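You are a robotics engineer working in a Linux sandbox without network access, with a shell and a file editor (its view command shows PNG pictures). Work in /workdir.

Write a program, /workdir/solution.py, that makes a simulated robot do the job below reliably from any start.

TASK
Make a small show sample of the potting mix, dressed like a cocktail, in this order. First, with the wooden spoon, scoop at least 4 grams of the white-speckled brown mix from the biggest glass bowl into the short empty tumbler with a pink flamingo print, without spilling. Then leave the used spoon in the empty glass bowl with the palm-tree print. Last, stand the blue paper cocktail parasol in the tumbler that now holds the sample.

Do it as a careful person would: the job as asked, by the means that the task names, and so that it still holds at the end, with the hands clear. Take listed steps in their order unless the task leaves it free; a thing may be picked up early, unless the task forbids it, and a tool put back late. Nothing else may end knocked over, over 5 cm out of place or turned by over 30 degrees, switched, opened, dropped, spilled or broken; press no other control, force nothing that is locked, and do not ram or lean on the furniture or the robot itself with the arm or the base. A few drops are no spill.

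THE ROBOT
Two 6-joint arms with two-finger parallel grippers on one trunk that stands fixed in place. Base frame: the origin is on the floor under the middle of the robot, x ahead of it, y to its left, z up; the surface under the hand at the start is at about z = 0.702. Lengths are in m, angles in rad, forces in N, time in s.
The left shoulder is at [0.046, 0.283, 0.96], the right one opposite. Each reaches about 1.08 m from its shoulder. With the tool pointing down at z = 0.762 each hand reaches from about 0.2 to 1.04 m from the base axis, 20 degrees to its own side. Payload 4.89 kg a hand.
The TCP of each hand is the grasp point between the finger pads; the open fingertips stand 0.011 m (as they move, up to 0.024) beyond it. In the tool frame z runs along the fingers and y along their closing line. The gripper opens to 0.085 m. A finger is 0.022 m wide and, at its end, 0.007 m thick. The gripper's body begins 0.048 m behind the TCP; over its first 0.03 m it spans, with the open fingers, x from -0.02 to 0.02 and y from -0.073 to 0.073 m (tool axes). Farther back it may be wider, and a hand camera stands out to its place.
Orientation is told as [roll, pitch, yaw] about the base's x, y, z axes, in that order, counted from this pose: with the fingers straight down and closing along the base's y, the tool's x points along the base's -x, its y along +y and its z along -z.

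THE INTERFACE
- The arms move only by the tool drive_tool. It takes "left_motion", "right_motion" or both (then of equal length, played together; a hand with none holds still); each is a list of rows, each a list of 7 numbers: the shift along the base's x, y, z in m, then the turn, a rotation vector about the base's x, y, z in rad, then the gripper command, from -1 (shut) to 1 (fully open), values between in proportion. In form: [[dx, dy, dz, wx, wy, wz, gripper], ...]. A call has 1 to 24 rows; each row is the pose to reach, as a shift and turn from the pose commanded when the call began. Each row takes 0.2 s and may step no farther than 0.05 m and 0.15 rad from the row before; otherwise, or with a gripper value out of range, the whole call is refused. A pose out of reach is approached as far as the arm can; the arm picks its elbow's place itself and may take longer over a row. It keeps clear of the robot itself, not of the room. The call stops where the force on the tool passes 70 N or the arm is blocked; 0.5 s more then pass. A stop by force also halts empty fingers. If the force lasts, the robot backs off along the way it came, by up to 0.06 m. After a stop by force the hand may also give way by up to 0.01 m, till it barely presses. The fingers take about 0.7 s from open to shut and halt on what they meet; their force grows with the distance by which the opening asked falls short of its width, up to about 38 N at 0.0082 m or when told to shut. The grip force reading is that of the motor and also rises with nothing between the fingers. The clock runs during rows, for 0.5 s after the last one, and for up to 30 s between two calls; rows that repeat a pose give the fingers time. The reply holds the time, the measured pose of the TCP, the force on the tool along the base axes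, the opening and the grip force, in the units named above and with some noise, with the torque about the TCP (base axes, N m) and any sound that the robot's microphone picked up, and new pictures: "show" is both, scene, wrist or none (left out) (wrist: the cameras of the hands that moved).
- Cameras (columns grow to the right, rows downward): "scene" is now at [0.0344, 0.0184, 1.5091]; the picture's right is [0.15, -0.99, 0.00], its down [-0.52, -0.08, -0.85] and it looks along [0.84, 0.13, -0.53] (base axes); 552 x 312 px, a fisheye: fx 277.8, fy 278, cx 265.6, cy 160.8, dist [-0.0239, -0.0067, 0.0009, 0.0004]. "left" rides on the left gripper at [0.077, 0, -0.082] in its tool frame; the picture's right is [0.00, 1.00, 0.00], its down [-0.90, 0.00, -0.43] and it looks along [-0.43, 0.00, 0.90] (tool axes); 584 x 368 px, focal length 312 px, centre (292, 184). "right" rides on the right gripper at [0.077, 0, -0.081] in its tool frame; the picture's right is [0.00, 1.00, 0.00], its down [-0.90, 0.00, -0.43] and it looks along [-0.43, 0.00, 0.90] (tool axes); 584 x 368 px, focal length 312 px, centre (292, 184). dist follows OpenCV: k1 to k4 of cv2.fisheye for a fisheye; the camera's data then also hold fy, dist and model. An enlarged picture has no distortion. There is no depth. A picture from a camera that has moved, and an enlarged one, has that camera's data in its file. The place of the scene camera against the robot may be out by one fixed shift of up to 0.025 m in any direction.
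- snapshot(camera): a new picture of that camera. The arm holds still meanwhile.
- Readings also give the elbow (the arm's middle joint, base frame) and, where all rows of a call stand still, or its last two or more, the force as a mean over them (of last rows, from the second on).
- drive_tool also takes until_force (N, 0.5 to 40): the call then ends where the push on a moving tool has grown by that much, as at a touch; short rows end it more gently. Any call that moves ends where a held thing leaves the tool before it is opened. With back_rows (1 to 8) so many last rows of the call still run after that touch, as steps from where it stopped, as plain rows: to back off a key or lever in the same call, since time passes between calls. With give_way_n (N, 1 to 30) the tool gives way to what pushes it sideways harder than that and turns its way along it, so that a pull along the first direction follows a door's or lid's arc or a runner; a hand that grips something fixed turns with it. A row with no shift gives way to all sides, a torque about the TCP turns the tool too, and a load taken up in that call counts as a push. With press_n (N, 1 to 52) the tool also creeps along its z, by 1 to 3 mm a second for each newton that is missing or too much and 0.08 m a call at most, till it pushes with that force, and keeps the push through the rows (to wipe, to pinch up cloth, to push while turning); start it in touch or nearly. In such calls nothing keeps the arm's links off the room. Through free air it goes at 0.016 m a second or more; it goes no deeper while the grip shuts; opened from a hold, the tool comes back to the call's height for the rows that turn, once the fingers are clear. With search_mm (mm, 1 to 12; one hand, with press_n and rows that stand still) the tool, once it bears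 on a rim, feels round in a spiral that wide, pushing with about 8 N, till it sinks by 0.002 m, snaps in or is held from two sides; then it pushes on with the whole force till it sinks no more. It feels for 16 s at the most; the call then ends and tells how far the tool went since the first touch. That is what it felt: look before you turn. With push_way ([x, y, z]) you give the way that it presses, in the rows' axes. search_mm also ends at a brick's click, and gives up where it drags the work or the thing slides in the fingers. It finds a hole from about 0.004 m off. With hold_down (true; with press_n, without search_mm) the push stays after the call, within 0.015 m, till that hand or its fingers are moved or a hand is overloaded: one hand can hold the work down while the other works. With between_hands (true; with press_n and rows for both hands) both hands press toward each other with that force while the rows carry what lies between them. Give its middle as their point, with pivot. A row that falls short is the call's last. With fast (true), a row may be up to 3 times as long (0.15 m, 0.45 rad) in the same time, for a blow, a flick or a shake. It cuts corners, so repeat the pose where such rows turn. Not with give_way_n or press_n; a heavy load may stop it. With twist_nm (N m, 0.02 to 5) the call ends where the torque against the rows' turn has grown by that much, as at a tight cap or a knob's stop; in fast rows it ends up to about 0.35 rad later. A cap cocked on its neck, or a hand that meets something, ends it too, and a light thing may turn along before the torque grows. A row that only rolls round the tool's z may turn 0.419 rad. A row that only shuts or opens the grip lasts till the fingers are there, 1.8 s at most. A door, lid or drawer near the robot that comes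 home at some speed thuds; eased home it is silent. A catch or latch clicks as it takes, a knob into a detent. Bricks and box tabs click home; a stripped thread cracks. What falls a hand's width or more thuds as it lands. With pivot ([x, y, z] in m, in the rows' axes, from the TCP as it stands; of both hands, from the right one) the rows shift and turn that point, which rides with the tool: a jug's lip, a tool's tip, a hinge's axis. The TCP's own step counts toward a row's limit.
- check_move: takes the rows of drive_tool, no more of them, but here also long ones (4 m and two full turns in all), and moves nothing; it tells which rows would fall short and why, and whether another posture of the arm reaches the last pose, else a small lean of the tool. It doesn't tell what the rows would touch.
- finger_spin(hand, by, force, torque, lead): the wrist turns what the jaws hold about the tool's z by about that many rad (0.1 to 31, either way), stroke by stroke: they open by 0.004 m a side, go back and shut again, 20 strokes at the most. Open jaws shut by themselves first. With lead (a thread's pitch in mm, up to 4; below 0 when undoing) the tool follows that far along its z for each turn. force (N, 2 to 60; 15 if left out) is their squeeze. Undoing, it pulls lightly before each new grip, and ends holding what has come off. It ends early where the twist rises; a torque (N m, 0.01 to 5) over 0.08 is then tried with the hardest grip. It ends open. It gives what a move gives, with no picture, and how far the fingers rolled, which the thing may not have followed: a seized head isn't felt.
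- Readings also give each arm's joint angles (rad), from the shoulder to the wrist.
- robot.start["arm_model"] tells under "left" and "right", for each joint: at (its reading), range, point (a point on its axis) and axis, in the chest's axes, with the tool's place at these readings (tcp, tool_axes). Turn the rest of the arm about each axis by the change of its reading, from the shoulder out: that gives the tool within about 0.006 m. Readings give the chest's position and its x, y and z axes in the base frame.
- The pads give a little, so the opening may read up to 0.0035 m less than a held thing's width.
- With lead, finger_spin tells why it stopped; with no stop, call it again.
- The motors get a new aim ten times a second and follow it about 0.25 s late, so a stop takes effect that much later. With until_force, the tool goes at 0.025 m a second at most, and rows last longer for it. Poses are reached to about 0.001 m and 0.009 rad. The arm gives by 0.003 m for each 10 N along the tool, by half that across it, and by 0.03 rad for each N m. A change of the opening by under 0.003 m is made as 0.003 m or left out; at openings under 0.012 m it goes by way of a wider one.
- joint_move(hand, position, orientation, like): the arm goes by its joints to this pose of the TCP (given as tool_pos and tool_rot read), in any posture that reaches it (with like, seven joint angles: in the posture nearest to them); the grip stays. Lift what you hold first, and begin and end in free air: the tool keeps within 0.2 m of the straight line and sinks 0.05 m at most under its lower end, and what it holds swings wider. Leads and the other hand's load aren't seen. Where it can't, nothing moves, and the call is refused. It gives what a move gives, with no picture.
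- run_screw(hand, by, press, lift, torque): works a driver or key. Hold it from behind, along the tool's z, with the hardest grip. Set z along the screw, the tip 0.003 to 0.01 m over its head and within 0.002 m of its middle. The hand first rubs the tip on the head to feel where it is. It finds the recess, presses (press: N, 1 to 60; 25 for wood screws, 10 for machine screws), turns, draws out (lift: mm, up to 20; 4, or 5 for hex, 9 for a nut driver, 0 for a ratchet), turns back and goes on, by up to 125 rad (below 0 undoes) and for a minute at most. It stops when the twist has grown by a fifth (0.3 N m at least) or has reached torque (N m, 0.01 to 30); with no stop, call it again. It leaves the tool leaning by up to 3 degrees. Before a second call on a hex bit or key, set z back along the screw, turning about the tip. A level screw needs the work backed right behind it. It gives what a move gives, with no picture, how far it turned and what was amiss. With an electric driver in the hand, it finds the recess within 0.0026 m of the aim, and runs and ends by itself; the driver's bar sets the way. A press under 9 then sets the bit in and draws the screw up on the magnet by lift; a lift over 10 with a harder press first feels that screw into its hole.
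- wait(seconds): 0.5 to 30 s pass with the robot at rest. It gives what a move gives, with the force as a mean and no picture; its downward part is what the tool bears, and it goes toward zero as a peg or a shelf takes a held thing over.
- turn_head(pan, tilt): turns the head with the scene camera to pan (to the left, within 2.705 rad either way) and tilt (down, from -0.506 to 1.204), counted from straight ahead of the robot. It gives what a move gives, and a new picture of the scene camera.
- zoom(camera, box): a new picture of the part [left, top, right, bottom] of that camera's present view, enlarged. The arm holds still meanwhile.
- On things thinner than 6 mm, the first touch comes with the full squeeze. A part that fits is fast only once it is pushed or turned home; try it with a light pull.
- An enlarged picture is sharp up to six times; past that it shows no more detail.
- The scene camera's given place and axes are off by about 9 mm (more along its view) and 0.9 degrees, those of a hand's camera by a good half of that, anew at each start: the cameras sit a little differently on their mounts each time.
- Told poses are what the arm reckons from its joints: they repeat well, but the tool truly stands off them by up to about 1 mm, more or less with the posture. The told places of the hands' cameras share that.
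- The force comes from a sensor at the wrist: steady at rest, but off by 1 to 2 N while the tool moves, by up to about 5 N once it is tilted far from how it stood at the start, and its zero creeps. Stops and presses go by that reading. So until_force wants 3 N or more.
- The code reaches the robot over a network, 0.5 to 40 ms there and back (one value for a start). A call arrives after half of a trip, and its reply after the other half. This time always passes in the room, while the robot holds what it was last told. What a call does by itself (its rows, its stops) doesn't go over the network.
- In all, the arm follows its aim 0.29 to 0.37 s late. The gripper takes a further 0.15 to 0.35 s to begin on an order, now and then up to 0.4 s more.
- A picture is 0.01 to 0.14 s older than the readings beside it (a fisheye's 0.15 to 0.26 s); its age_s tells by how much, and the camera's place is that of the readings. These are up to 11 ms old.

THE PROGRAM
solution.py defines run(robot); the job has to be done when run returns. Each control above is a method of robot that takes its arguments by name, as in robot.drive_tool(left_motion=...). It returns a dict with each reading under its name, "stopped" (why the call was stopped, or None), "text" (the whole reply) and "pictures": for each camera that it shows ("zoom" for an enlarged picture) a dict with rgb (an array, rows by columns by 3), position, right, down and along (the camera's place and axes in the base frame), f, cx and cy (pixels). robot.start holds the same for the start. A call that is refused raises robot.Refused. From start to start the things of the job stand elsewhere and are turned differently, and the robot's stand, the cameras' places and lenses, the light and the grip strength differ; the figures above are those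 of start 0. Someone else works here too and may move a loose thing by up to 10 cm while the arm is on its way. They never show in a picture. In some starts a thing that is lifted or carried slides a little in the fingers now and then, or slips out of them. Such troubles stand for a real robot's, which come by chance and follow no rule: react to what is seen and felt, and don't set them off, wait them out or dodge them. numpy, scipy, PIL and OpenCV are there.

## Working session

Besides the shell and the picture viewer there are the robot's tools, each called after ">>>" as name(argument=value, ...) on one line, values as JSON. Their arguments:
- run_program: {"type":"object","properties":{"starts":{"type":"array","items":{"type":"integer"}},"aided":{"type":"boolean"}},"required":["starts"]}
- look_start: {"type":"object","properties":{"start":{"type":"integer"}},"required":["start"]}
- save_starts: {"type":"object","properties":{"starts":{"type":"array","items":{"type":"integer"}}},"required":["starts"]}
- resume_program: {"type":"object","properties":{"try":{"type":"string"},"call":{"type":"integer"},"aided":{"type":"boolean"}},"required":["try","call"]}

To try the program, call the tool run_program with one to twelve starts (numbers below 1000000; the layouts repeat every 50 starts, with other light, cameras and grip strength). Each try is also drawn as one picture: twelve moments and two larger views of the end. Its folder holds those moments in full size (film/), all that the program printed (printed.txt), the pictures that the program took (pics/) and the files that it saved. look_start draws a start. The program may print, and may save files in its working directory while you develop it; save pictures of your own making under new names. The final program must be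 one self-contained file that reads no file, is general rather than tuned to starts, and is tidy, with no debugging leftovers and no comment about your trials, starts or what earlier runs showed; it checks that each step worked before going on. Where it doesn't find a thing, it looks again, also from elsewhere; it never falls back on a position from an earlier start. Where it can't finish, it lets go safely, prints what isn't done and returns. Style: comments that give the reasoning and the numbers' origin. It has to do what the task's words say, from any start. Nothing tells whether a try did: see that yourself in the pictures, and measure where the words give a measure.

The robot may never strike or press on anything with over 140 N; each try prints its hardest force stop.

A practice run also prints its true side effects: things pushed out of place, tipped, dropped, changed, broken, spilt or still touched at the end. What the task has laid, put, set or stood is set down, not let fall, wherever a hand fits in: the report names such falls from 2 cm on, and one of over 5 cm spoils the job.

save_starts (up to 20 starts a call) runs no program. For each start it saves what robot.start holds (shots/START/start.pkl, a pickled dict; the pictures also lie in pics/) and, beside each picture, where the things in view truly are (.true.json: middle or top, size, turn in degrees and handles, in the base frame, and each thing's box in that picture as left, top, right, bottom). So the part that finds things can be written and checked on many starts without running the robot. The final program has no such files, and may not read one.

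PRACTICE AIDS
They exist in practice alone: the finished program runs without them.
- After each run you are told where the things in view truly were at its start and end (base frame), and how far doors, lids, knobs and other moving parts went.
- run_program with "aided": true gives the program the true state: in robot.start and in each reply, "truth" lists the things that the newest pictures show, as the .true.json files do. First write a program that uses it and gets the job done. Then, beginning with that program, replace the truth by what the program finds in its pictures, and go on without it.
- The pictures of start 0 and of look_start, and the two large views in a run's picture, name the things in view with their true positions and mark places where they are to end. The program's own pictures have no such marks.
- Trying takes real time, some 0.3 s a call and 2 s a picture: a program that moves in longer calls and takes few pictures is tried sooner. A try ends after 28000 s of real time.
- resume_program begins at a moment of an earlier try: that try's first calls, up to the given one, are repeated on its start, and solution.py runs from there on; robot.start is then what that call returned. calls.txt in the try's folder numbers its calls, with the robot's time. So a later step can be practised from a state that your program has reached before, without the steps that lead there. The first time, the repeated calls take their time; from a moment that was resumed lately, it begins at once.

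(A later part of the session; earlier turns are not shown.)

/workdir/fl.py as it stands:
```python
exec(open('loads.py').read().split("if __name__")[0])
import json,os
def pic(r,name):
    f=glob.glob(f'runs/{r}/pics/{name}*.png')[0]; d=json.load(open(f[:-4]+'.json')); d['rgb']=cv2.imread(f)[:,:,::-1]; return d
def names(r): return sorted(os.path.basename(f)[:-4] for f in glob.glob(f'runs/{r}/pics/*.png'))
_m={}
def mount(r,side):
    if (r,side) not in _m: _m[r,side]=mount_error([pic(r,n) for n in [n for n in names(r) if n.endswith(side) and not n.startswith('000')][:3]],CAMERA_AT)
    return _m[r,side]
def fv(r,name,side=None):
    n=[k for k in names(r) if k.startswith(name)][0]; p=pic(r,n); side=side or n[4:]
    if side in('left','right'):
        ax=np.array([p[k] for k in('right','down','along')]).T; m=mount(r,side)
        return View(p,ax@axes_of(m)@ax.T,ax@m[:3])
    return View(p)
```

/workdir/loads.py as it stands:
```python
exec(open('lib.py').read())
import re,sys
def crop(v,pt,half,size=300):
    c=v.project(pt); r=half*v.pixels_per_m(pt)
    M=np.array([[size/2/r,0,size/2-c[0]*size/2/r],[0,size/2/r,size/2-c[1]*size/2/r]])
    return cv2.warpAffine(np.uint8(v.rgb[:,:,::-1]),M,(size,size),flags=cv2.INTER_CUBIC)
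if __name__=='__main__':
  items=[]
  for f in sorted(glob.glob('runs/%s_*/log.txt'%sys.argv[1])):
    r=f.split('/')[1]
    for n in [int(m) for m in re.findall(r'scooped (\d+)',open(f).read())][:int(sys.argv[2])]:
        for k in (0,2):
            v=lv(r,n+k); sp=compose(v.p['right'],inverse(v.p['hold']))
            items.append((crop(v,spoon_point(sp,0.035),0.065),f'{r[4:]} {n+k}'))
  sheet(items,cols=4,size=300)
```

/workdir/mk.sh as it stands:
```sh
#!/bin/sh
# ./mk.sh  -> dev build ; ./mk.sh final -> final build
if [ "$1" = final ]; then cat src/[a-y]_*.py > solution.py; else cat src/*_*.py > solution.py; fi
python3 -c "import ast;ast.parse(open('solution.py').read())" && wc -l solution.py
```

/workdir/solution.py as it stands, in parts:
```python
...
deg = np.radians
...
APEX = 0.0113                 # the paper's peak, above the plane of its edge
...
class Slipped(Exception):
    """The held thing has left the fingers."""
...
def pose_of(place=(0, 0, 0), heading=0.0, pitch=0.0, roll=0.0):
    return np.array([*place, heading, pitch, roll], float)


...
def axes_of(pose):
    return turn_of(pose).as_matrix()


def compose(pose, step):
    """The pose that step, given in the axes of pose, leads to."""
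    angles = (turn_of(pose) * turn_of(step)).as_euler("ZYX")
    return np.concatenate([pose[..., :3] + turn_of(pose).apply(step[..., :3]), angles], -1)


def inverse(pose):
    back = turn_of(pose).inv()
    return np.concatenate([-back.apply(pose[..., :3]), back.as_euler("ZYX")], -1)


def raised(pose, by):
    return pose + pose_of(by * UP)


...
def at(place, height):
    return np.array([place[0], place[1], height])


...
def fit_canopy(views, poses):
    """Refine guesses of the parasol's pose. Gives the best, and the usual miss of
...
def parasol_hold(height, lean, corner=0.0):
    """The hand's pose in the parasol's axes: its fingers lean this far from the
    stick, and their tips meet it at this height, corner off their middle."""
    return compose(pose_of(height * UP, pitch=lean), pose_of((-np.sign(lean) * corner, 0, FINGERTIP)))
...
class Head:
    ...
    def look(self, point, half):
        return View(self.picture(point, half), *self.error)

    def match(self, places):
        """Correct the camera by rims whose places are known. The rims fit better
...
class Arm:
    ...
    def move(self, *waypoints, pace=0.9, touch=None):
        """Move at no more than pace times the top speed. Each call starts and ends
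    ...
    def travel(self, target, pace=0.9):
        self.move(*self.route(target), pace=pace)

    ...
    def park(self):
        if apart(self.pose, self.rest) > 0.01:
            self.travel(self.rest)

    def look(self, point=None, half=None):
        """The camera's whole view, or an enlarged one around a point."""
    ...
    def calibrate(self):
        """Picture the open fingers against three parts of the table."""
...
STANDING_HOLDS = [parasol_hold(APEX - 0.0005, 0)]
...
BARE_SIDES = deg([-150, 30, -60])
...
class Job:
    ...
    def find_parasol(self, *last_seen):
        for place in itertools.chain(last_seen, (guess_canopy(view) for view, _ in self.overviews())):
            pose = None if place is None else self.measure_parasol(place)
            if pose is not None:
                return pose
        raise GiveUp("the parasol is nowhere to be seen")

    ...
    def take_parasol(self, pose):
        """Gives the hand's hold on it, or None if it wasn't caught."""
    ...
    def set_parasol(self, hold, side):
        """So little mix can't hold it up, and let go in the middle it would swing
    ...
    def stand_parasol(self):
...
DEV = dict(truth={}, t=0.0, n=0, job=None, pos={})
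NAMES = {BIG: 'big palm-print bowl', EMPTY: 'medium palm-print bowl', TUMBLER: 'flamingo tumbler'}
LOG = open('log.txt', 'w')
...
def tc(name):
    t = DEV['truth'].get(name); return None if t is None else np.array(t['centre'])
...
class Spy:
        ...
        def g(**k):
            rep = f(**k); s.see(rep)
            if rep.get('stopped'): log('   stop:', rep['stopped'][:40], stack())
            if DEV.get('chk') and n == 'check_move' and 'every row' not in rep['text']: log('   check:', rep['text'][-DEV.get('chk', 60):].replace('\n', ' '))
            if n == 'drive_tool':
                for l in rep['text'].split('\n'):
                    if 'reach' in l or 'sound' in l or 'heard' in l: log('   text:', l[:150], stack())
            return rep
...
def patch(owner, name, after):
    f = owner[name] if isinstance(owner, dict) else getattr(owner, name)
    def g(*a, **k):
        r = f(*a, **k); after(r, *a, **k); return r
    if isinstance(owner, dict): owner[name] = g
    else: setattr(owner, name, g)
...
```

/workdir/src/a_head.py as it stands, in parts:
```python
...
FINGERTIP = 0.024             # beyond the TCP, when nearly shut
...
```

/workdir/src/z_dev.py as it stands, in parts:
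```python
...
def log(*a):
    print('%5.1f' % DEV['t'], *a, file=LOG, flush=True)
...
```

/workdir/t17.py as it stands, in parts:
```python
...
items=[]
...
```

```bash
cd /workdir && for r in 051 052 053 054; do echo $r; ls runs/${r}_start113 | head -5 | tr '\n' ' '; head -2 runs/${r}_start113/calls.txt; tail -2 runs/${r}_start113/calls.txt; tail -3 runs/${r}_start113/solution.py | cut -c1-150; done; grep -E "DROPPED|the held|thud|parasol set|parasol taken|MOVED paper" runs/051_start113/log.txt | cut -c1-120; grep -E "DROPPED|the held|thud|parasol set" runs/056_start102/log.txt | cut -c1-100
```

```text
051
calls.txt film film.png log.txt pics 1 1.4 s turn_head
2 4.0 s drive_tool
1598 1489.1 s drive_tool
1599 1489.1 s zoom
            t0 = DEV['t']
            j.stand_parasol(); print('ok', state()[1], int(DEV['t'] - t0))
    except Exception: traceback.print_exc(file=LOG); print(traceback.format_exc()[-200:])
052
calls.txt film film.png printed.txt solution.py 1 1.4 s turn_head
2 4.0 s drive_tool
444 553.7 s drive_tool
445 555.3 s wait
def run(robot):
    robot.wait(seconds=1)
053
calls.txt film film.png printed.txt solution.py 1 1.4 s turn_head
2 4.0 s drive_tool
613 702.6 s drive_tool
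614 704.1 s wait
def run(robot):
    robot.wait(seconds=1)
054
calls.txt film film.png printed.txt solution.py 1 1.4 s turn_head
2 4.0 s drive_tool
1535 1373.4 s drive_tool
1536 1374.9 s wait
def run(robot):
    robot.wait(seconds=1)
507.7    * MOVED paper cocktail parasol [   5   10 -135] tilt 12 
507.7    text: heard: thud 
509.8    * MOVED paper cocktail parasol [ 2  1 -4] tilt 26 
532.5 parasol taken True 0.0034 [2 0 1]
543.9 parasol set -150.0 [-1 -2  0]
571.1 parasol taken True 0.0034 [1 0 0]
576.1    * MOVED paper cocktail parasol [-108  -12 -181] tilt 70 
576.1    text: heard: thud 
582.2 DROPPED 0.9 ([0.374, 0.012, 0.72], 70)
599.2    stop: stopped in row 6 (left hand): the held t stand_parasol>take_parasol
614.3    stop: stopped in row 6 (left hand): the held t stand_parasol>take_parasol
634.5 parasol taken True 0.0042 [-2  0  0]
649.8    * MOVED paper cocktail parasol [  0   6 -12] tilt 70 stand_parasol>lay_parasol
674.1 parasol taken True 0.003 [-2  0  1]
691.0 parasol set -150.0 [-1 -1  0]
719.3 parasol taken True 0.0034 [0 0 1]
725.1    * MOVED paper cocktail parasol [ -84  -23 -180] tilt 70 
725.1    text: heard: thud 
731.1 DROPPED 0.8 ([0.456, 0.014, 0.72], 70)
748.0 parasol taken True 0.0034 [-3  0  0]
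763.4    * MOVED paper cocktail parasol [  2   7 -14] tilt 70 stand_parasol>lay_parasol
787.1 parasol taken True 0.003 [-1  0 -2]
794.0    stop: stopped in row 11 (left hand): the held  stand_parasol>set_parasol>close_in
810.2 parasol taken True 0.0042 [-1 -1  0]
826.6    * MOVED paper cocktail parasol [ -3   5 -11] tilt 70 stand_parasol>lay_parasol
853.5 parasol taken True 0.003 [-1 -1  0]
855.7    stop: stopped in row 8 (left hand): the held t stand_parasol>set_parasol>close_in
874.1 parasol taken False 0.0198 
885.4 parasol taken False 0.0201 
902.2 parasol taken True 0.0034 [-5 -1  0]
917.5    * MOVED paper cocktail parasol [ -1  11 -18] tilt 70 stand_parasol>lay_parasol
941.5 parasol taken True 0.003 [-1  1  0]
959.2 parasol set -150.0 [-1 -1 -1]
987.5 parasol taken True 0.0034 [1 0 0]
993.7    * MOVED paper cocktail parasol [-107   -5 -158] tilt 150 
993.7    text: heard: thud 
999.7 DROPPED 0.7 ([0.492, 0.046, 0.746], 150)
1021.7 parasol taken True 0.0042 [-1  0 -1]
1037.2    * MOVED paper cocktail parasol [  6   8 -12] tilt 70 stand_parasol>lay_parasol
1061.0 parasol taken True 0.003 [ 0  1 -3]
1063.8    stop: stopped in row 11 (left hand): the held  stand_parasol>set_parasol>close_in
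1089.2 parasol taken False 0.0201 
1103.9 parasol taken True 0.0034 [-6  0  0]
1120.1    * MOVED paper cocktail parasol [  1   9 -16] tilt 70 stand_parasol>lay_parasol
1147.6 parasol taken True 0.003 [ 1  1 -3]
1164.7 parasol set -150.0 [-1 -1 -1]
1193.5 parasol taken True 0.0034 [1 0 0]
1200.2    * MOVED paper cocktail parasol [ -37  -15 -142] tilt 27 
1206.0 DROPPED 0.6 ([0.622, 0.051, 0.76], 27)
1222.6    stop: stopped in row 6 (left hand): the held t stand_parasol>take_parasol
1225.5    * MOVED paper cocktail parasol [-9 -2 -1] tilt 148 stand_parasol>find_parasol>measure_parasol
1252.7    stop: stopped in row 6 (left hand): the held t stand_parasol>take_parasol
1282.4 parasol taken True 0.0042 [0 1 1]
1298.2    * MOVED paper cocktail parasol [  6   7 -10] tilt 70 stand_parasol>lay_parasol
1322.2 parasol taken True 0.003 [-1  0  1]
1336.6 parasol set -150.0 [-1 -1  0]
1364.8 parasol taken True 0.0034 [0 1 1]
1372.2    * MOVED paper cocktail parasol [ -59  -16 -132] tilt 7 
1372.2    text: heard: thud 
1373.8    * MOVED paper cocktail parasol [-7 -4 -2] tilt 19 
1377.8    * MOVED paper cocktail parasol [-6 -4 -4] tilt 29 
1377.8 DROPPED 0.5 ([0.644, 0.057, 0.763], 29)
1394.5 parasol taken True 0.0034 [0 0 0]
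1406.9 parasol set -150.0 [-1 -1  0]
1433.8 parasol taken True 0.0034 [0 0 1]
1443.4    * MOVED paper cocktail parasol [ -48  -11 -153] tilt 15 
1443.4    text: heard: thud 
1449.4 DROPPED 0.4 ([0.725, 0.085, 0.75], 15)
1466.0 parasol taken True 0.0034 [0 1 0]
1479.1 parasol set -150.0 [-1 -1  0]
269.0    text: heard: thud 
274.9 DROPPED 1.0 ([0.513, -0.018, 0.72], 70)
310.2 parasol set -150.0 [ 1  2 -3]
342.7    text: heard: thud 
348.6 DROPPED 0.97 ([0.524, 0.028, 0.721], 69)
421.3 parasol set -150.0 [-1  1 -1]
460.0 DROPPED 0.8 ([0.607, 0.072, 0.745], 148)
534.4 parasol set -150.0 [ 1  1 -3]
568.1    text: heard: thud 
574.0 DROPPED 0.75 ([0.629, 0.058, 0.749], 159)
649.1 parasol set -150.0 [ 8  4 -7]
676.5 parasol set 30.0 [ 1 -1 -1]
705.7    text: heard: thud 
711.6 DROPPED 0.7 ([0.705, 0.066, 0.749], 19)
740.3 parasol set -150.0 [-1  0  0]
778.6 DROPPED 0.65 ([0.564, 0.036, 0.745], 148)
865.8 parasol set -150.0 [-1 -1  0]
899.4    text: heard: thud 
905.3 DROPPED 0.6 ([0.745, 0.076, 0.762], 26)
933.3 parasol set -150.0 [-1 -1 -1]
972.5 DROPPED 0.5 ([0.768, 0.082, 0.761], 40)
1001.6 parasol set -150.0 [ 4 -7 -1]
```

```bash
cd /workdir && awk '($1>783&&$1<803)||($1>849&&$1<864)||($1>1057&&$1<1073)' runs/051_start113/log.txt | cut -c1-130; awk '$2>786&&$2<800' runs/051_start113/calls.txt | head; grep -n "def run" -B3 runs/051_start113/solution.py | head -20
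```

```text
787.1 parasol taken True 0.003 [-1  0 -2]
787.1   easiest 1 (array([-4,  0, 36]), array([  0., -22.,   0.]))
794.0    stop: stopped in row 11 (left hand): the held  stand_parasol>set_parasol>close_in
798.7   canopy 82 2 [412  66 715] 29.7 148 miss 0.2 [-1 -1 67]
798.7   canopy 82 2 [412  66 715] 150.3 148 miss 0.2 [-1  1 -3]
798.7   easiest 5 (array([ -7,  -7, -55]), array([ 44. , -20.6,  -4.8]))
802.6   canopy 84 1 [413  66 718] 150.3 148 miss 0.2 [0 1 0]
802.6   canopy 84 1 [413  66 718] 150.3 148 miss 0.2 [0 1 0]
853.5 parasol taken True 0.003 [-1 -1  0]
853.5   easiest 1 (array([-4,  0, 36]), array([  0., -22.,   0.]))
855.7    stop: stopped in row 8 (left hand): the held t stand_parasol>set_parasol>close_in
1061.0 parasol taken True 0.003 [ 0  1 -3]
1061.0   easiest 1 (array([-4,  0, 36]), array([  0., -22.,   0.]))
1063.8    stop: stopped in row 11 (left hand): the held  stand_parasol>set_parasol>close_in
723 787.1 s drive_tool
724 787.1 s check_move
725 787.2 s check_move
726 791.3 s drive_tool
727 794.0 s drive_tool
728 794.0 s check_move
729 797.1 s drive_tool
730 797.1 s zoom
731 797.2 s check_move
732 798.7 s drive_tool
1361-                arm.park()
1362-
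1363-
1364:def run(robot):
--
1450-def _job_init(s, robot): _init(s, robot); DEV['job'] = s
1451-Job.__init__ = _job_init
1452-_run = run
1453:def run(robot):
--
1457-    log('end; real %.0f s' % (time.time() - t0))
1458-FIRST=True; GLASS=(0.871,0.119); SHARES=[0.9,0.8,0.7,0.6,0.5,0.4]
1459-
1460:def run(robot):
```

```bash
cd /workdir && cat > exp_nat.py <<'E'

def run(robot):
    spy = Spy(robot)
    pics = {s: spy.snapshot(camera=s)['pictures'][s] for s in ('left', 'right')}
    spy.start = dict(robot.start, pictures=pics)
    j = Job(spy); arm = j.left
    try:
        arm.park(); arm.calibrate()
        j.head.look(np.array([0.6, -0.05, 0.75]), 0.4)
        j.places = {g: at(tc(n), g.rim) for g, n in NAMES.items()}; j.head.match(j.places)
        keep_ = list(STANDING_HOLDS); lost = False
        for h in (0.003, 0.004, 0.005, 0.0055, 0.006):
            STANDING_HOLDS[:] = [parasol_hold(APEX + h, 0)]
            try:
                hold = j.take_parasol(j.find_parasol())
                print(h, arm.gap, hold is not None, end='; ')
                if hold is None: continue
                arm.travel(pose_of((0.42, 0.25, 0.95)))
                for k in range(3):
                    arm.move(pose_of((0.42, 0.15, 0.95), 0.5, 0.4), pace=1); arm.move(pose_of((0.42, 0.25, 0.95), -0.5, -0.3), pace=1)
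                j.set_parasol(hold, BARE_SIDES[0])
            except Slipped:
                print('lost', DEV['t'], arm.pose); break
        STANDING_HOLDS[:] = keep_
        j.stand_parasol(); print('ok')
    except Exception: traceback.print_exc(file=LOG); print(traceback.format_exc()[-200:])
E
./mk.sh && cat exp_nat.py >> solution.py
```

```text
1461 solution.py
```

>>> resume_program(try="046_start102", call=183, aided=true)

```text
start 102: the program ran to its end; ended at 468 s after 188 calls; force stops 0; side effects: none; picture: runs/060_start102/film.png
truly, at the start (base frame, m): wooden spoon middle [0.595, -0.165, 0.71], turned 88.0 degrees; big palm-print bowl middle [0.95, -0.106, 0.758], turned -90.0 degrees; flamingo tumbler middle [0.448, 0.01, 0.745], turned -57.0 degrees; medium palm-print bowl middle [0.725, -0.175, 0.742], turned -85.0 degrees; paper cocktail parasol middle [0.971, 0.119, 0.83], turned -85.0 degrees; small flamingo bowl middle [0.76, 0.195, 0.738], turned -35.0 degrees; plain glass tumbler middle [0.665, 0.325, 0.745], turned -20.0 degrees; flour scoop middle [0.615, 0.13, 0.723], turned -86.0 degrees; palm-print tumbler middle [0.79, 0.335, 0.745], turned 0.0 degrees; small nursery pot middle [0.645, -0.42, 0.744], turned -90.0 degrees; small palm-print bowl middle [0.775, 0.025, 0.738], turned -70.0 degrees; flamingo stirrer middle [0.988, 0.129, 0.808], turned -89.0 degrees; potted climbing plant middle [0.84, -0.37, 0.815], turned -90.0 degrees; potted tradescantia middle [0.959, 0.258, 0.863], turned -90.0 degrees
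truly, at the end (base frame, m): wooden spoon middle [0.651, -0.195, 0.789], turned 14.0 degrees; big palm-print bowl middle [0.95, -0.106, 0.758], turned -90.0 degrees; flamingo tumbler middle [0.448, 0.01, 0.745], turned -57.0 degrees; medium palm-print bowl middle [0.725, -0.175, 0.742], turned -85.0 degrees; paper cocktail parasol middle [0.427, -0.003, 0.76], turned -84.0 degrees
truly, parts that move: left table drawer slides from 0 (shut) to 300 (open) mm: 0 at the start, 0 to 0 on the way, 0 at the end
0.003 0.0033 True; 0.004 0.0033 True; 0.005 0.02 False; 0.0055 0.02 False; 0.006 0.02 False; ok
```

```bash
cd /workdir && cat > exp_par2.py <<'E'

def run(robot):
    spy = Spy(robot); j = Job(spy); arm = j.left; H = {}
    patch(Job, 'take_parasol', lambda r, s, p: (H.update(h=r), r is not None and seat()))
    def seat():
        pose = compose(arm.pose, inverse(H['h'])); v = arm.look(pose[:3], 0.05)
        f, miss = fit_canopy([v], [pose]); d = (f[:3] - pose[:3]) @ axes_of(pose) * 1000
        print('%s(%.1f)' % ('S' if H['h'][2] < 0 else 'L' if abs(H['h'][4]) > 0.1 else 'K', d[2]), end='')
    patch(Job, 'glass_stands', lambda r, s, *a: arm.taken_at is not None and seat())
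    patch(Job, 'set_parasol', lambda r, s, *a: print(' set', end=' '))
    patch(Job, 'lay_parasol', lambda r, s, *a: print(' laid', end=' '))
    _i = Slipped.__init__
    Slipped.__init__ = lambda s: print(' LOST@%d z%.2f' % (DEV['t'], arm.pose[2]), end=' ')
    try:
        arm.calibrate(); j.right.park()
        j.head.look(np.array([0.6, -0.05, 0.75]), 0.4)
        j.places = {g: at(tc(n), g.rim) for g, n in NAMES.items()}; j.head.match(j.places)
        j.stand_parasol(); print('ok')
    except Exception: traceback.print_exc(file=LOG); print(traceback.format_exc()[-200:])
E
./mk.sh && cat exp_par2.py >> solution.py
```

```text
1461 solution.py
```

>>> run_program(starts=[21,113,56,109,18], aided=true)

```text
start 21: the program ran to its end; ended at 50 s after 53 calls; force stops 0; side effects: none; picture: runs/061_start21/film.png
truly, at the start (base frame, m): wooden spoon middle [0.495, -0.115, 0.71], turned 88.0 degrees; big palm-print bowl middle [0.85, -0.056, 0.758], turned -90.0 degrees; flamingo tumbler middle [0.321, -0.015, 0.745], turned -104.0 degrees; medium palm-print bowl middle [0.625, -0.125, 0.742], turned -85.0 degrees; paper cocktail parasol middle [0.871, 0.169, 0.83], turned -85.0 degrees; potted climbing plant middle [0.74, -0.32, 0.815], turned -90.0 degrees; small nursery pot middle [0.545, -0.37, 0.744], turned -90.0 degrees; small flamingo bowl middle [0.66, 0.245, 0.738], turned -35.0 degrees; flour scoop middle [0.515, 0.18, 0.723], turned -86.0 degrees; small palm-print bowl middle [0.675, 0.075, 0.738], turned -70.0 degrees; kitchen scale middle [0.585, -0.575, 0.711], turned -90.0 degrees; flamingo stirrer middle [0.888, 0.179, 0.808], turned -89.0 degrees; plain glass tumbler middle [0.565, 0.375, 0.745], turned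 -20.0 degrees; spotted paper straw middle [0.892, 0.165, 0.825], turned -88.0 degrees; flamingo tumbler middle [0.929, -0.21, 0.745], turned -90.0 degrees; palm-print tumbler middle [0.69, 0.385, 0.745], turned 0.0 degrees
truly, at the end (base frame, m): wooden spoon middle [0.495, -0.115, 0.71], turned 88.0 degrees; big palm-print bowl middle [0.85, -0.056, 0.758], turned -90.0 degrees; flamingo tumbler middle [0.321, -0.015, 0.745], turned -104.0 degrees; medium palm-print bowl middle [0.625, -0.125, 0.742], turned -85.0 degrees; paper cocktail parasol middle [0.299, -0.028, 0.76], turned -86.0 degrees; small nursery pot middle [0.545, -0.37, 0.744], turned -90.0 degrees; plain glass tumbler middle [0.565, 0.375, 0.745], turned -20.0 degrees; kitchen scale tare button middle [0.499, -0.63, 0.721], slid to -0.0 (shut 0.0, open 0.002)
truly, parts that move: pull-out reading board slides from 0 (shut) to 150 (open) mm: 150 at the start, 150 to 150 on the way, 150 at the end; left table drawer slides from 0 (shut) to 300 (open) mm: 0 at the start, 0 to 0 on the way, 0 at the end; kitchen scale tare button slides from 0 (shut) to 2 (open) mm: -0 at the start, -0 to -0 on the way, -0 at the end
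K(-0.6)K(-0.6)K(-0.8) set ok

start 113: the program ran to its end; ended at 52 s after 53 calls; force stops 0; side effects: none; picture: runs/061_start113/film.png
truly, at the start (base frame, m): wooden spoon middle [0.495, -0.165, 0.71], turned 88.0 degrees; big palm-print bowl middle [0.85, -0.106, 0.758], turned -90.0 degrees; flamingo tumbler middle [0.287, -0.025, 0.745], turned -120.0 degrees; medium palm-print bowl middle [0.625, -0.175, 0.742], turned -85.0 degrees; paper cocktail parasol middle [0.871, 0.119, 0.83], turned -85.0 degrees; potted climbing plant middle [0.74, -0.37, 0.815], turned -90.0 degrees; flour scoop middle [0.515, 0.13, 0.723], turned -86.0 degrees; small flamingo bowl middle [0.66, 0.195, 0.738], turned -35.0 degrees; small palm-print bowl middle [0.675, 0.025, 0.738], turned -70.0 degrees; small nursery pot middle [0.545, -0.42, 0.744], turned -90.0 degrees; plain glass tumbler middle [0.565, 0.325, 0.745], turned -20.0 degrees; spotted paper straw middle [0.892, 0.115, 0.825], turned -88.0 degrees; palm-print tumbler middle [0.69, 0.335, 0.745], turned 0.0 degrees; tall flamingo glass middle [0.879, 0.12, 0.782], turned -90.0 degrees; potted tradescantia middle [0.859, 0.259, 0.863], turned -90.0 degrees
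truly, at the end (base frame, m): wooden spoon middle [0.495, -0.165, 0.71], turned 88.0 degrees; big palm-print bowl middle [0.85, -0.106, 0.758], turned -90.0 degrees; flamingo tumbler middle [0.287, -0.025, 0.745], turned -120.0 degrees; medium palm-print bowl middle [0.625, -0.175, 0.742], turned -85.0 degrees; paper cocktail parasol middle [0.264, -0.039, 0.76], turned -85.0 degrees; small nursery pot middle [0.545, -0.42, 0.744], turned -90.0 degrees; plain glass tumbler middle [0.565, 0.325, 0.745], turned -20.0 degrees
truly, parts that move: pull-out reading board slides from 0 (shut) to 150 (open) mm: 150 at the start, 150 to 150 on the way, 150 at the end; left table drawer slides from 0 (shut) to 300 (open) mm: 0 at the start, 0 to 0 on the way, 0 at the end
K(-0.9)K(-1.5)K(-1.8) set ok

start 56: the program ran to its end; ended at 50 s after 53 calls; force stops 0; side effects: none; picture: runs/061_start56/film.png
truly, at the start (base frame, m): wooden spoon middle [0.595, -0.065, 0.71], turned 88.0 degrees; big palm-print bowl middle [0.95, -0.006, 0.758], turned -90.0 degrees; flamingo tumbler middle [0.491, 0.088, 0.745], turned -26.0 degrees; medium palm-print bowl middle [0.725, -0.075, 0.742], turned -85.0 degrees; paper cocktail parasol middle [0.971, 0.219, 0.83], turned -85.0 degrees; small flamingo bowl middle [0.76, 0.295, 0.738], turned -35.0 degrees; flour scoop middle [0.615, 0.23, 0.723], turned -86.0 degrees; plain glass tumbler middle [0.665, 0.425, 0.745], turned -20.0 degrees; small palm-print bowl middle [0.775, 0.125, 0.738], turned -70.0 degrees; palm-print tumbler middle [0.79, 0.435, 0.745], turned 0.0 degrees; potted tradescantia middle [0.959, 0.358, 0.863], turned -90.0 degrees; tall flamingo glass middle [0.979, 0.22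, 0.782], turned -90.0 degrees; small nursery pot middle [0.645, -0.32, 0.744], turned -90.0 degrees; potted climbing plant middle [0.84, -0.27, 0.815], turned -90.0 degrees
truly, at the end (base frame, m): wooden spoon middle [0.595, -0.065, 0.71], turned 88.0 degrees; big palm-print bowl middle [0.95, -0.006, 0.758], turned -90.0 degrees; flamingo tumbler middle [0.491, 0.088, 0.745], turned -26.0 degrees; medium palm-print bowl middle [0.725, -0.075, 0.742], turned -85.0 degrees; paper cocktail parasol middle [0.469, 0.074, 0.76], turned -84.0 degrees
truly, parts that move: pull-out reading board slides from 0 (shut) to 150 (open) mm: 150 at the start, 150 to 150 on the way, 150 at the end; left table drawer slides from 0 (shut) to 300 (open) mm: 0 at the start, 0 to 0 on the way, 0 at the end
K(-0.4)K(-3.3)K(-3.1) set ok

start 109: the program ran to its end; ended at 49 s after 53 calls; force stops 0; side effects: none; picture: runs/061_start109/film.png
truly, at the start (base frame, m): wooden spoon middle [0.545, -0.065, 0.71], turned 88.0 degrees; big palm-print bowl middle [0.9, -0.006, 0.758], turned -90.0 degrees; flamingo tumbler middle [0.4, 0.021, 0.745], turned 151.0 degrees; medium palm-print bowl middle [0.675, -0.075, 0.742], turned -85.0 degrees; paper cocktail parasol middle [0.921, 0.219, 0.83], turned -85.0 degrees; small flamingo bowl middle [0.71, 0.295, 0.738], turned -35.0 degrees; plain glass tumbler middle [0.615, 0.425, 0.745], turned -20.0 degrees; palm-print tumbler middle [0.74, 0.435, 0.745], turned 0.0 degrees; flour scoop middle [0.565, 0.23, 0.723], turned -86.0 degrees; flamingo stirrer middle [0.938, 0.229, 0.808], turned -89.0 degrees; spotted paper straw middle [0.942, 0.215, 0.825], turned -88.0 degrees; small palm-print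 bowl middle [0.725, 0.125, 0.738], turned -70.0 degrees; potted tradescantia middle [0.909, 0.358, 0.863], turned -90.0 degrees; tall flamingo glass middle [0.929, 0.22, 0.782], turned -90.0 degrees; small nursery pot middle [0.595, -0.32, 0.744], turned -90.0 degrees; potted climbing plant middle [0.79, -0.27, 0.815], turned -90.0 degrees
truly, at the end (base frame, m): wooden spoon middle [0.545, -0.065, 0.71], turned 88.0 degrees; big palm-print bowl middle [0.9, -0.006, 0.758], turned -90.0 degrees; flamingo tumbler middle [0.4, 0.021, 0.745], turned 151.0 degrees; medium palm-print bowl middle [0.675, -0.075, 0.742], turned -85.0 degrees; paper cocktail parasol middle [0.378, 0.008, 0.76], turned -84.0 degrees; plain glass tumbler middle [0.615, 0.425, 0.745], turned -20.0 degrees; small nursery pot middle [0.595, -0.32, 0.744], turned -90.0 degrees; kitchen scale tare button middle [0.549, -0.58, 0.721], slid to -0.0 (shut 0.0, open 0.002)
truly, parts that move: pull-out reading board slides from 0 (shut) to 150 (open) mm: 150 at the start, 150 to 150 on the way, 150 at the end; left table drawer slides from 0 (shut) to 300 (open) mm: 0 at the start, 0 to 0 on the way, 0 at the end; kitchen scale tare button slides from 0 (shut) to 2 (open) mm: -0 at the start, -0 to -0 on the way, -0 at the end
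K(-0.9)K(-4.3)K(-4.0) set ok

start 18: the program ran to its end; ended at 50 s after 53 calls; force stops 0; side effects: none; picture: runs/061_start18/film.png
truly, at the start (base frame, m): wooden spoon middle [0.545, -0.165, 0.71], turned 88.0 degrees; big palm-print bowl middle [0.9, -0.106, 0.758], turned -90.0 degrees; flamingo tumbler middle [0.331, -0.028, 0.745], turned 107.0 degrees; medium palm-print bowl middle [0.675, -0.175, 0.742], turned -85.0 degrees; paper cocktail parasol middle [0.921, 0.119, 0.83], turned -85.0 degrees; flour scoop middle [0.565, 0.13, 0.723], turned -86.0 degrees; small flamingo bowl middle [0.71, 0.195, 0.738], turned -35.0 degrees; small nursery pot middle [0.595, -0.42, 0.744], turned -90.0 degrees; plain glass tumbler middle [0.615, 0.325, 0.745], turned -20.0 degrees; potted climbing plant middle [0.79, -0.37, 0.815], turned -90.0 degrees; small palm-print bowl middle [0.725, 0.025, 0.738], turned -70.0 degrees; palm-print tumbler middle [0.74, 0.335, 0.745], turned 0.0 degrees
truly, at the end (base frame, m): wooden spoon middle [0.545, -0.165, 0.71], turned 88.0 degrees; big palm-print bowl middle [0.9, -0.106, 0.758], turned -90.0 degrees; flamingo tumbler middle [0.331, -0.028, 0.745], turned 107.0 degrees; medium palm-print bowl middle [0.675, -0.175, 0.742], turned -85.0 degrees; paper cocktail parasol middle [0.309, -0.041, 0.76], turned -82.0 degrees; small nursery pot middle [0.595, -0.42, 0.744], turned -90.0 degrees
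truly, parts that move: pull-out reading board slides from 0 (shut) to 150 (open) mm: 150 at the start, 150 to 150 on the way, 150 at the end; left table drawer slides from 0 (shut) to 300 (open) mm: 0 at the start, 0 to 0 on the way, 0 at the end
K(-1.0)K(-4.0)K(-4.0) set ok
```

```bash
cd /workdir && cat > t26.py <<'E'
exec(open('fl.py').read())
for r in sorted(glob.glob('runs/04[456]_*')+glob.glob('runs/05[16]_*')+glob.glob('runs/06[01]_*')):
    o=[]
    for f in sorted(glob.glob(r+'/v*.pkl')):
        p=pickle.load(open(f,'rb'))
        if 'set_parasol' in p['stack'] and p['cam']=='head':
            c=np.array(p['truth'][PN]['centre']); d=(c-p['left'][:3])@axes_of(p['left'])
            if abs(p['left'][4])<0.1: o.append('%.0f'%(1000*(d[2]+FINGERTIP+APEX-0.0005+0.0322)))
            else: o.append('L')
    L=open(r+'/log.txt').read()
    print(r[5:],' '.join(o),'| lost' if 'the held' in L else '')
E
python3 t26.py
```

```text
044_start10 0 0 
044_start11  
044_start13 -1 -1 
044_start14  | lost
044_start2 -0 0 
044_start54 -0 -0 
044_start56 L L | lost
044_start62 -0 0 
044_start7 -4 -4 
044_start8 -0 -0 
045_start11 1 1 
045_start14 -3 -3 
045_start57 0 0 
045_start58 0 -0 
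045_start62 1 1 
045_start65 -0 0 
045_start66 0 0 
045_start69 0 0 
046_start101 0 -0 
046_start102 -0 0 
046_start103 -0 -1 0 -1 
046_start104 -0 -4 
046_start105 0 0 
046_start109 -2 -2 | lost
046_start110 -0 -1 
046_start113  | lost
051_start113 -3 -3 L L L L L L L L -0 0 -0 0 | lost
056_start102 L L L L L L L L 1 -0 0 0 L L 0 -0 -1 -1 
060_start102 -4 -3 -4 -4 -1 0 
061_start109 -3 -3 
061_start113 -1 -0 
061_start18 -4 -4 
061_start21 -0 -1 
061_start56 -4 -3 
```

```bash
cd /workdir && sed -i "s/        j.stand_parasol(); print('ok')/        for _ in range(CYCLES):\n            with suppress(Slipped):\n                h = j.take_parasol(j.find_parasol())\n                if h is not None: j.lay_parasol(h)\n            j.stand_parasol(); print('ok')/" exp_par2.py && ./mk.sh && (echo CYCLES=3; cat exp_par2.py) >> solution.py
```

```text
1461 solution.py
```

>>> run_program(starts=[21,18], aided=true)

```text
start 21: the program ran to its end; ended at 142 s after 194 calls; force stops 0; side effects: none; picture: runs/062_start21/film.png
truly, at the start (base frame, m): wooden spoon middle [0.495, -0.115, 0.71], turned 88.0 degrees; big palm-print bowl middle [0.85, -0.056, 0.758], turned -90.0 degrees; flamingo tumbler middle [0.321, -0.015, 0.745], turned -104.0 degrees; medium palm-print bowl middle [0.625, -0.125, 0.742], turned -85.0 degrees; paper cocktail parasol middle [0.871, 0.169, 0.83], turned -85.0 degrees; potted climbing plant middle [0.74, -0.32, 0.815], turned -90.0 degrees; small nursery pot middle [0.545, -0.37, 0.744], turned -90.0 degrees; small flamingo bowl middle [0.66, 0.245, 0.738], turned -35.0 degrees; flour scoop middle [0.515, 0.18, 0.723], turned -86.0 degrees; small palm-print bowl middle [0.675, 0.075, 0.738], turned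 -70.0 degrees; kitchen scale middle [0.585, -0.575, 0.711], turned -90.0 degrees; flamingo stirrer middle [0.888, 0.179, 0.808], turned -89.0 degrees; plain glass tumbler middle [0.565, 0.375, 0.745], turned -20.0 degrees; spotted paper straw middle [0.892, 0.165, 0.825], turned -88.0 degrees; flamingo tumbler middle [0.929, -0.21, 0.745], turned -90.0 degrees; palm-print tumbler middle [0.69, 0.385, 0.745], turned 0.0 degrees
truly, at the end (base frame, m): wooden spoon middle [0.495, -0.115, 0.71], turned 88.0 degrees; big palm-print bowl middle [0.85, -0.056, 0.758], turned -90.0 degrees; flamingo tumbler middle [0.321, -0.015, 0.745], turned -104.0 degrees; medium palm-print bowl middle [0.625, -0.125, 0.742], turned -85.0 degrees; paper cocktail parasol middle [0.363, 0.211, 0.72], turned -12.0 degrees; flour scoop middle [0.515, 0.18, 0.723], turned -86.0 degrees; plain glass tumbler middle [0.565, 0.375, 0.745], turned -20.0 degrees; small flamingo bowl middle [0.66, 0.245, 0.738], turned -35.0 degrees; left table drawer middle [0.405, 0.057, 0.597], slid to 0.0 (shut 0.0, open 0.3); palm-print tumbler middle [0.69, 0.385, 0.745], turned 0.0 degrees; small nursery pot middle [0.545, -0.37, 0.744], turned -90.0 degrees; small palm-print bowl middle [0.675, 0.075, 0.738], turned -70.0 degrees; kitchen scale tare button middle [0.499, -0.63, 0.721], slid to -0.0 (shut 0.0, open 0.002)
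truly, parts that move: pull-out reading board slides from 0 (shut) to 150 (open) mm: 150 at the start, 150 to 150 on the way, 150 at the end; left table drawer slides from 0 (shut) to 300 (open) mm: 0 at the start, 0 to 0 on the way, 0 at the end; kitchen scale tare button slides from 0 (shut) to 2 (open) mm: -0 at the start, -0 to -0 on the way, -0 at the end
K(-0.7) laid L(-1.1)L(-0.9)L(-1.1) set ok
K(-0.5) laid ^^^^^^^^^^^^
  File "solution.py", line 687, in drive
    raise GiveUp(f"the {self.side} arm stopped short ({stopped or 'out of reach'})")
<run_path>.GiveUp: the left arm stopped short (out of reach)

start 18: the program ran to its end; ended at 100 s after 184 calls; force stops 0; side effects: none; picture: runs/062_start18/film.png
truly, at the start (base frame, m): wooden spoon middle [0.545, -0.165, 0.71], turned 88.0 degrees; big palm-print bowl middle [0.9, -0.106, 0.758], turned -90.0 degrees; flamingo tumbler middle [0.331, -0.028, 0.745], turned 107.0 degrees; medium palm-print bowl middle [0.675, -0.175, 0.742], turned -85.0 degrees; paper cocktail parasol middle [0.921, 0.119, 0.83], turned -85.0 degrees; flour scoop middle [0.565, 0.13, 0.723], turned -86.0 degrees; small flamingo bowl middle [0.71, 0.195, 0.738], turned -35.0 degrees; small nursery pot middle [0.595, -0.42, 0.744], turned -90.0 degrees; plain glass tumbler middle [0.615, 0.325, 0.745], turned -20.0 degrees; potted climbing plant middle [0.79, -0.37, 0.815], turned -90.0 degrees; small palm-print bowl middle [0.725, 0.025, 0.738], turned -70.0 degrees; palm-print tumbler middle [0.74, 0.335, 0.745], turned 0.0 degrees
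truly, at the end (base frame, m): wooden spoon middle [0.545, -0.165, 0.71], turned 88.0 degrees; big palm-print bowl middle [0.9, -0.106, 0.758], turned -90.0 degrees; flamingo tumbler middle [0.331, -0.028, 0.745], turned 107.0 degrees; medium palm-print bowl middle [0.675, -0.175, 0.742], turned -85.0 degrees; paper cocktail parasol middle [0.734, 0.114, 0.745], turned -90.0 degrees; small palm-print bowl middle [0.725, 0.025, 0.738], turned -70.0 degrees; flour scoop middle [0.565, 0.13, 0.723], turned -86.0 degrees; small flamingo bowl middle [0.71, 0.195, 0.738], turned -35.0 degrees; flamingo stirrer middle [0.936, 0.128, 0.808], turned -89.0 degrees; spotted paper straw middle [0.941, 0.115, 0.825], turned -86.0 degrees; tall flamingo glass middle [0.929, 0.12, 0.782], turned -90.0 degrees; small nursery pot middle [0.595, -0.42, 0.744], turned -90.0 degrees; plain glass tumbler middle [0.615, 0.325, 0.745], turned -20.0 degrees; left table drawer middle [0.455, 0.007, 0.597], slid to 0.0 (shut 0.0, open 0.3); potted climbing plant middle [0.79, -0.37, 0.815], turned -90.0 degrees
truly, parts that move: pull-out reading board slides from 0 (shut) to 150 (open) mm: 150 at the start, 150 to 150 on the way, 150 at the end; left table drawer slides from 0 (shut) to 300 (open) mm: 0 at the start, 0 to 0 on the way, 0 at the end
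K(0.1) LOST@30 z0.99    ~~~~~^^^^^^^^^^^^^^^^^^^^^^^^^^^^^^^^^^^^^^^^^^^^^^^^^^^^^^^^
  File "solution.py", line 858, in tries
    raise GiveUp(trouble)
<run_path>.GiveUp: the parasol doesn't come to stand in the tumbler
```

```bash
cd /workdir && ./mk.sh && (echo "FIRST=False; GLASS=(0.971,0.119); SHARES=[1.15,1.15,1.15]"; cat exp_drop2.py) >> solution.py
```

```text
1461 solution.py
```

>>> resume_program(try="046_start102", call=183, aided=true)

```text
start 102: the program ran to its end; ended at 437 s after 200 calls; force stops 0; side effects: none; picture: runs/063_start102/film.png
truly, at the start (base frame, m): wooden spoon middle [0.595, -0.165, 0.71], turned 88.0 degrees; big palm-print bowl middle [0.95, -0.106, 0.758], turned -90.0 degrees; flamingo tumbler middle [0.448, 0.01, 0.745], turned -57.0 degrees; medium palm-print bowl middle [0.725, -0.175, 0.742], turned -85.0 degrees; paper cocktail parasol middle [0.971, 0.119, 0.83], turned -85.0 degrees; small flamingo bowl middle [0.76, 0.195, 0.738], turned -35.0 degrees; plain glass tumbler middle [0.665, 0.325, 0.745], turned -20.0 degrees; flour scoop middle [0.615, 0.13, 0.723], turned -86.0 degrees; palm-print tumbler middle [0.79, 0.335, 0.745], turned 0.0 degrees; small nursery pot middle [0.645, -0.42, 0.744], turned -90.0 degrees; small palm-print bowl middle [0.775, 0.025, 0.738], turned -70.0 degrees; flamingo stirrer middle [0.988, 0.129, 0.808], turned -89.0 degrees; potted climbing plant middle [0.84, -0.37, 0.815], turned -90.0 degrees; potted tradescantia middle [0.959, 0.258, 0.863], turned -90.0 degrees
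truly, at the end (base frame, m): wooden spoon middle [0.651, -0.195, 0.789], turned 14.0 degrees; big palm-print bowl middle [0.95, -0.106, 0.758], turned -90.0 degrees; flamingo tumbler middle [0.448, 0.01, 0.745], turned -57.0 degrees; medium palm-print bowl middle [0.725, -0.175, 0.742], turned -85.0 degrees; paper cocktail parasol middle [0.426, -0.002, 0.76], turned -77.0 degrees
truly, parts that move: left table drawer slides from 0 (shut) to 300 (open) mm: 0 at the start, 0 to 0 on the way, 0 at the end
dropped 1.15 ([0.433, 0.012, 0.756], 26) ok 13 37
dropped 1.15 ([0.454, 0.006, 0.76], 12) ok 11 35
dropped 1.15 ([0.458, 0.009, 0.761], 8) ok 12 35
```

```bash
cd /workdir && python3 - <<'E'
s=open('exp_nat.py').read()
a=s.index("        keep_ ="); b=s.index("        j.stand_parasol()")
s=s[:a]+'''        keep_ = list(STANDING_HOLDS); STANDING_HOLDS[:] = [parasol_hold(APEX + 0.0035, 0)]
        hold = j.take_parasol(j.find_parasol())
        j.right.width = 0; j.right.travel(pose_of((0.36, -0.12, 0.90), deg(20), deg(-70)))
        x = 0.36 + 0.01
        try:
            arm.travel(compose(pose_of((x, -0.04, 0.95)), hold))
            arm.move(compose(pose_of((x, -0.17, 0.95)), hold), pace=0.3); print('still held', arm.gap)
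            arm.move(compose(pose_of((x, -0.04, 0.95)), hold), pace=0.3); print('still held', arm.gap)
        except Slipped: print('lost', DEV['t'], arm.pose)
        arm.move(raised(arm.pose, 0.1)); arm.park(); j.right.park()
        STANDING_HOLDS[:] = keep_
'''+s[b:]
open('exp_nat2.py','w').write(s)
E
./mk.sh && cat exp_nat2.py >> solution.py
```

```text
1461 solution.py
```

>>> resume_program(try="046_start102", call=183, aided=true)

```text
start 102: the program ran to its end; ended at 281 s after 37 calls; force stops 0; side effects: parasol is still touched; picture: runs/064_start102/film.png
truly, at the start (base frame, m): wooden spoon middle [0.595, -0.165, 0.71], turned 88.0 degrees; big palm-print bowl middle [0.95, -0.106, 0.758], turned -90.0 degrees; flamingo tumbler middle [0.448, 0.01, 0.745], turned -57.0 degrees; medium palm-print bowl middle [0.725, -0.175, 0.742], turned -85.0 degrees; paper cocktail parasol middle [0.971, 0.119, 0.83], turned -85.0 degrees; small flamingo bowl middle [0.76, 0.195, 0.738], turned -35.0 degrees; plain glass tumbler middle [0.665, 0.325, 0.745], turned -20.0 degrees; flour scoop middle [0.615, 0.13, 0.723], turned -86.0 degrees; palm-print tumbler middle [0.79, 0.335, 0.745], turned 0.0 degrees; small nursery pot middle [0.645, -0.42, 0.744], turned -90.0 degrees; small palm-print bowl middle [0.775, 0.025, 0.738], turned -70.0 degrees; flamingo stirrer middle [0.988, 0.129, 0.808], turned -89.0 degrees; potted climbing plant middle [0.84, -0.37, 0.815], turned -90.0 degrees; potted tradescantia middle [0.959, 0.258, 0.863], turned -90.0 degrees
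truly, at the end (base frame, m): wooden spoon middle [0.651, -0.195, 0.789], turned 14.0 degrees; big palm-print bowl middle [0.95, -0.106, 0.758], turned -90.0 degrees; flamingo tumbler middle [0.448, 0.01, 0.745], turned -57.0 degrees; medium palm-print bowl middle [0.725, -0.175, 0.742], turned -85.0 degrees; paper cocktail parasol middle [0.37, -0.105, 0.919], turned 95.0 degrees; left table drawer middle [0.505, 0.007, 0.597], slid to 0.0 (shut 0.0, open 0.3); flour scoop middle [0.615, 0.13, 0.723], turned -86.0 degrees
truly, parts that move: left table drawer slides from 0 (shut) to 300 (open) mm: 0 at the start, 0 to 0 on the way, 0 at the end
^^^^^^^^^^^^
  File "solution.py", line 687, in drive
    raise GiveUp(f"the {self.side} arm stopped short ({stopped or 'out of reach'})")
<run_path>.GiveUp: the left arm stopped short (out of reach)
```

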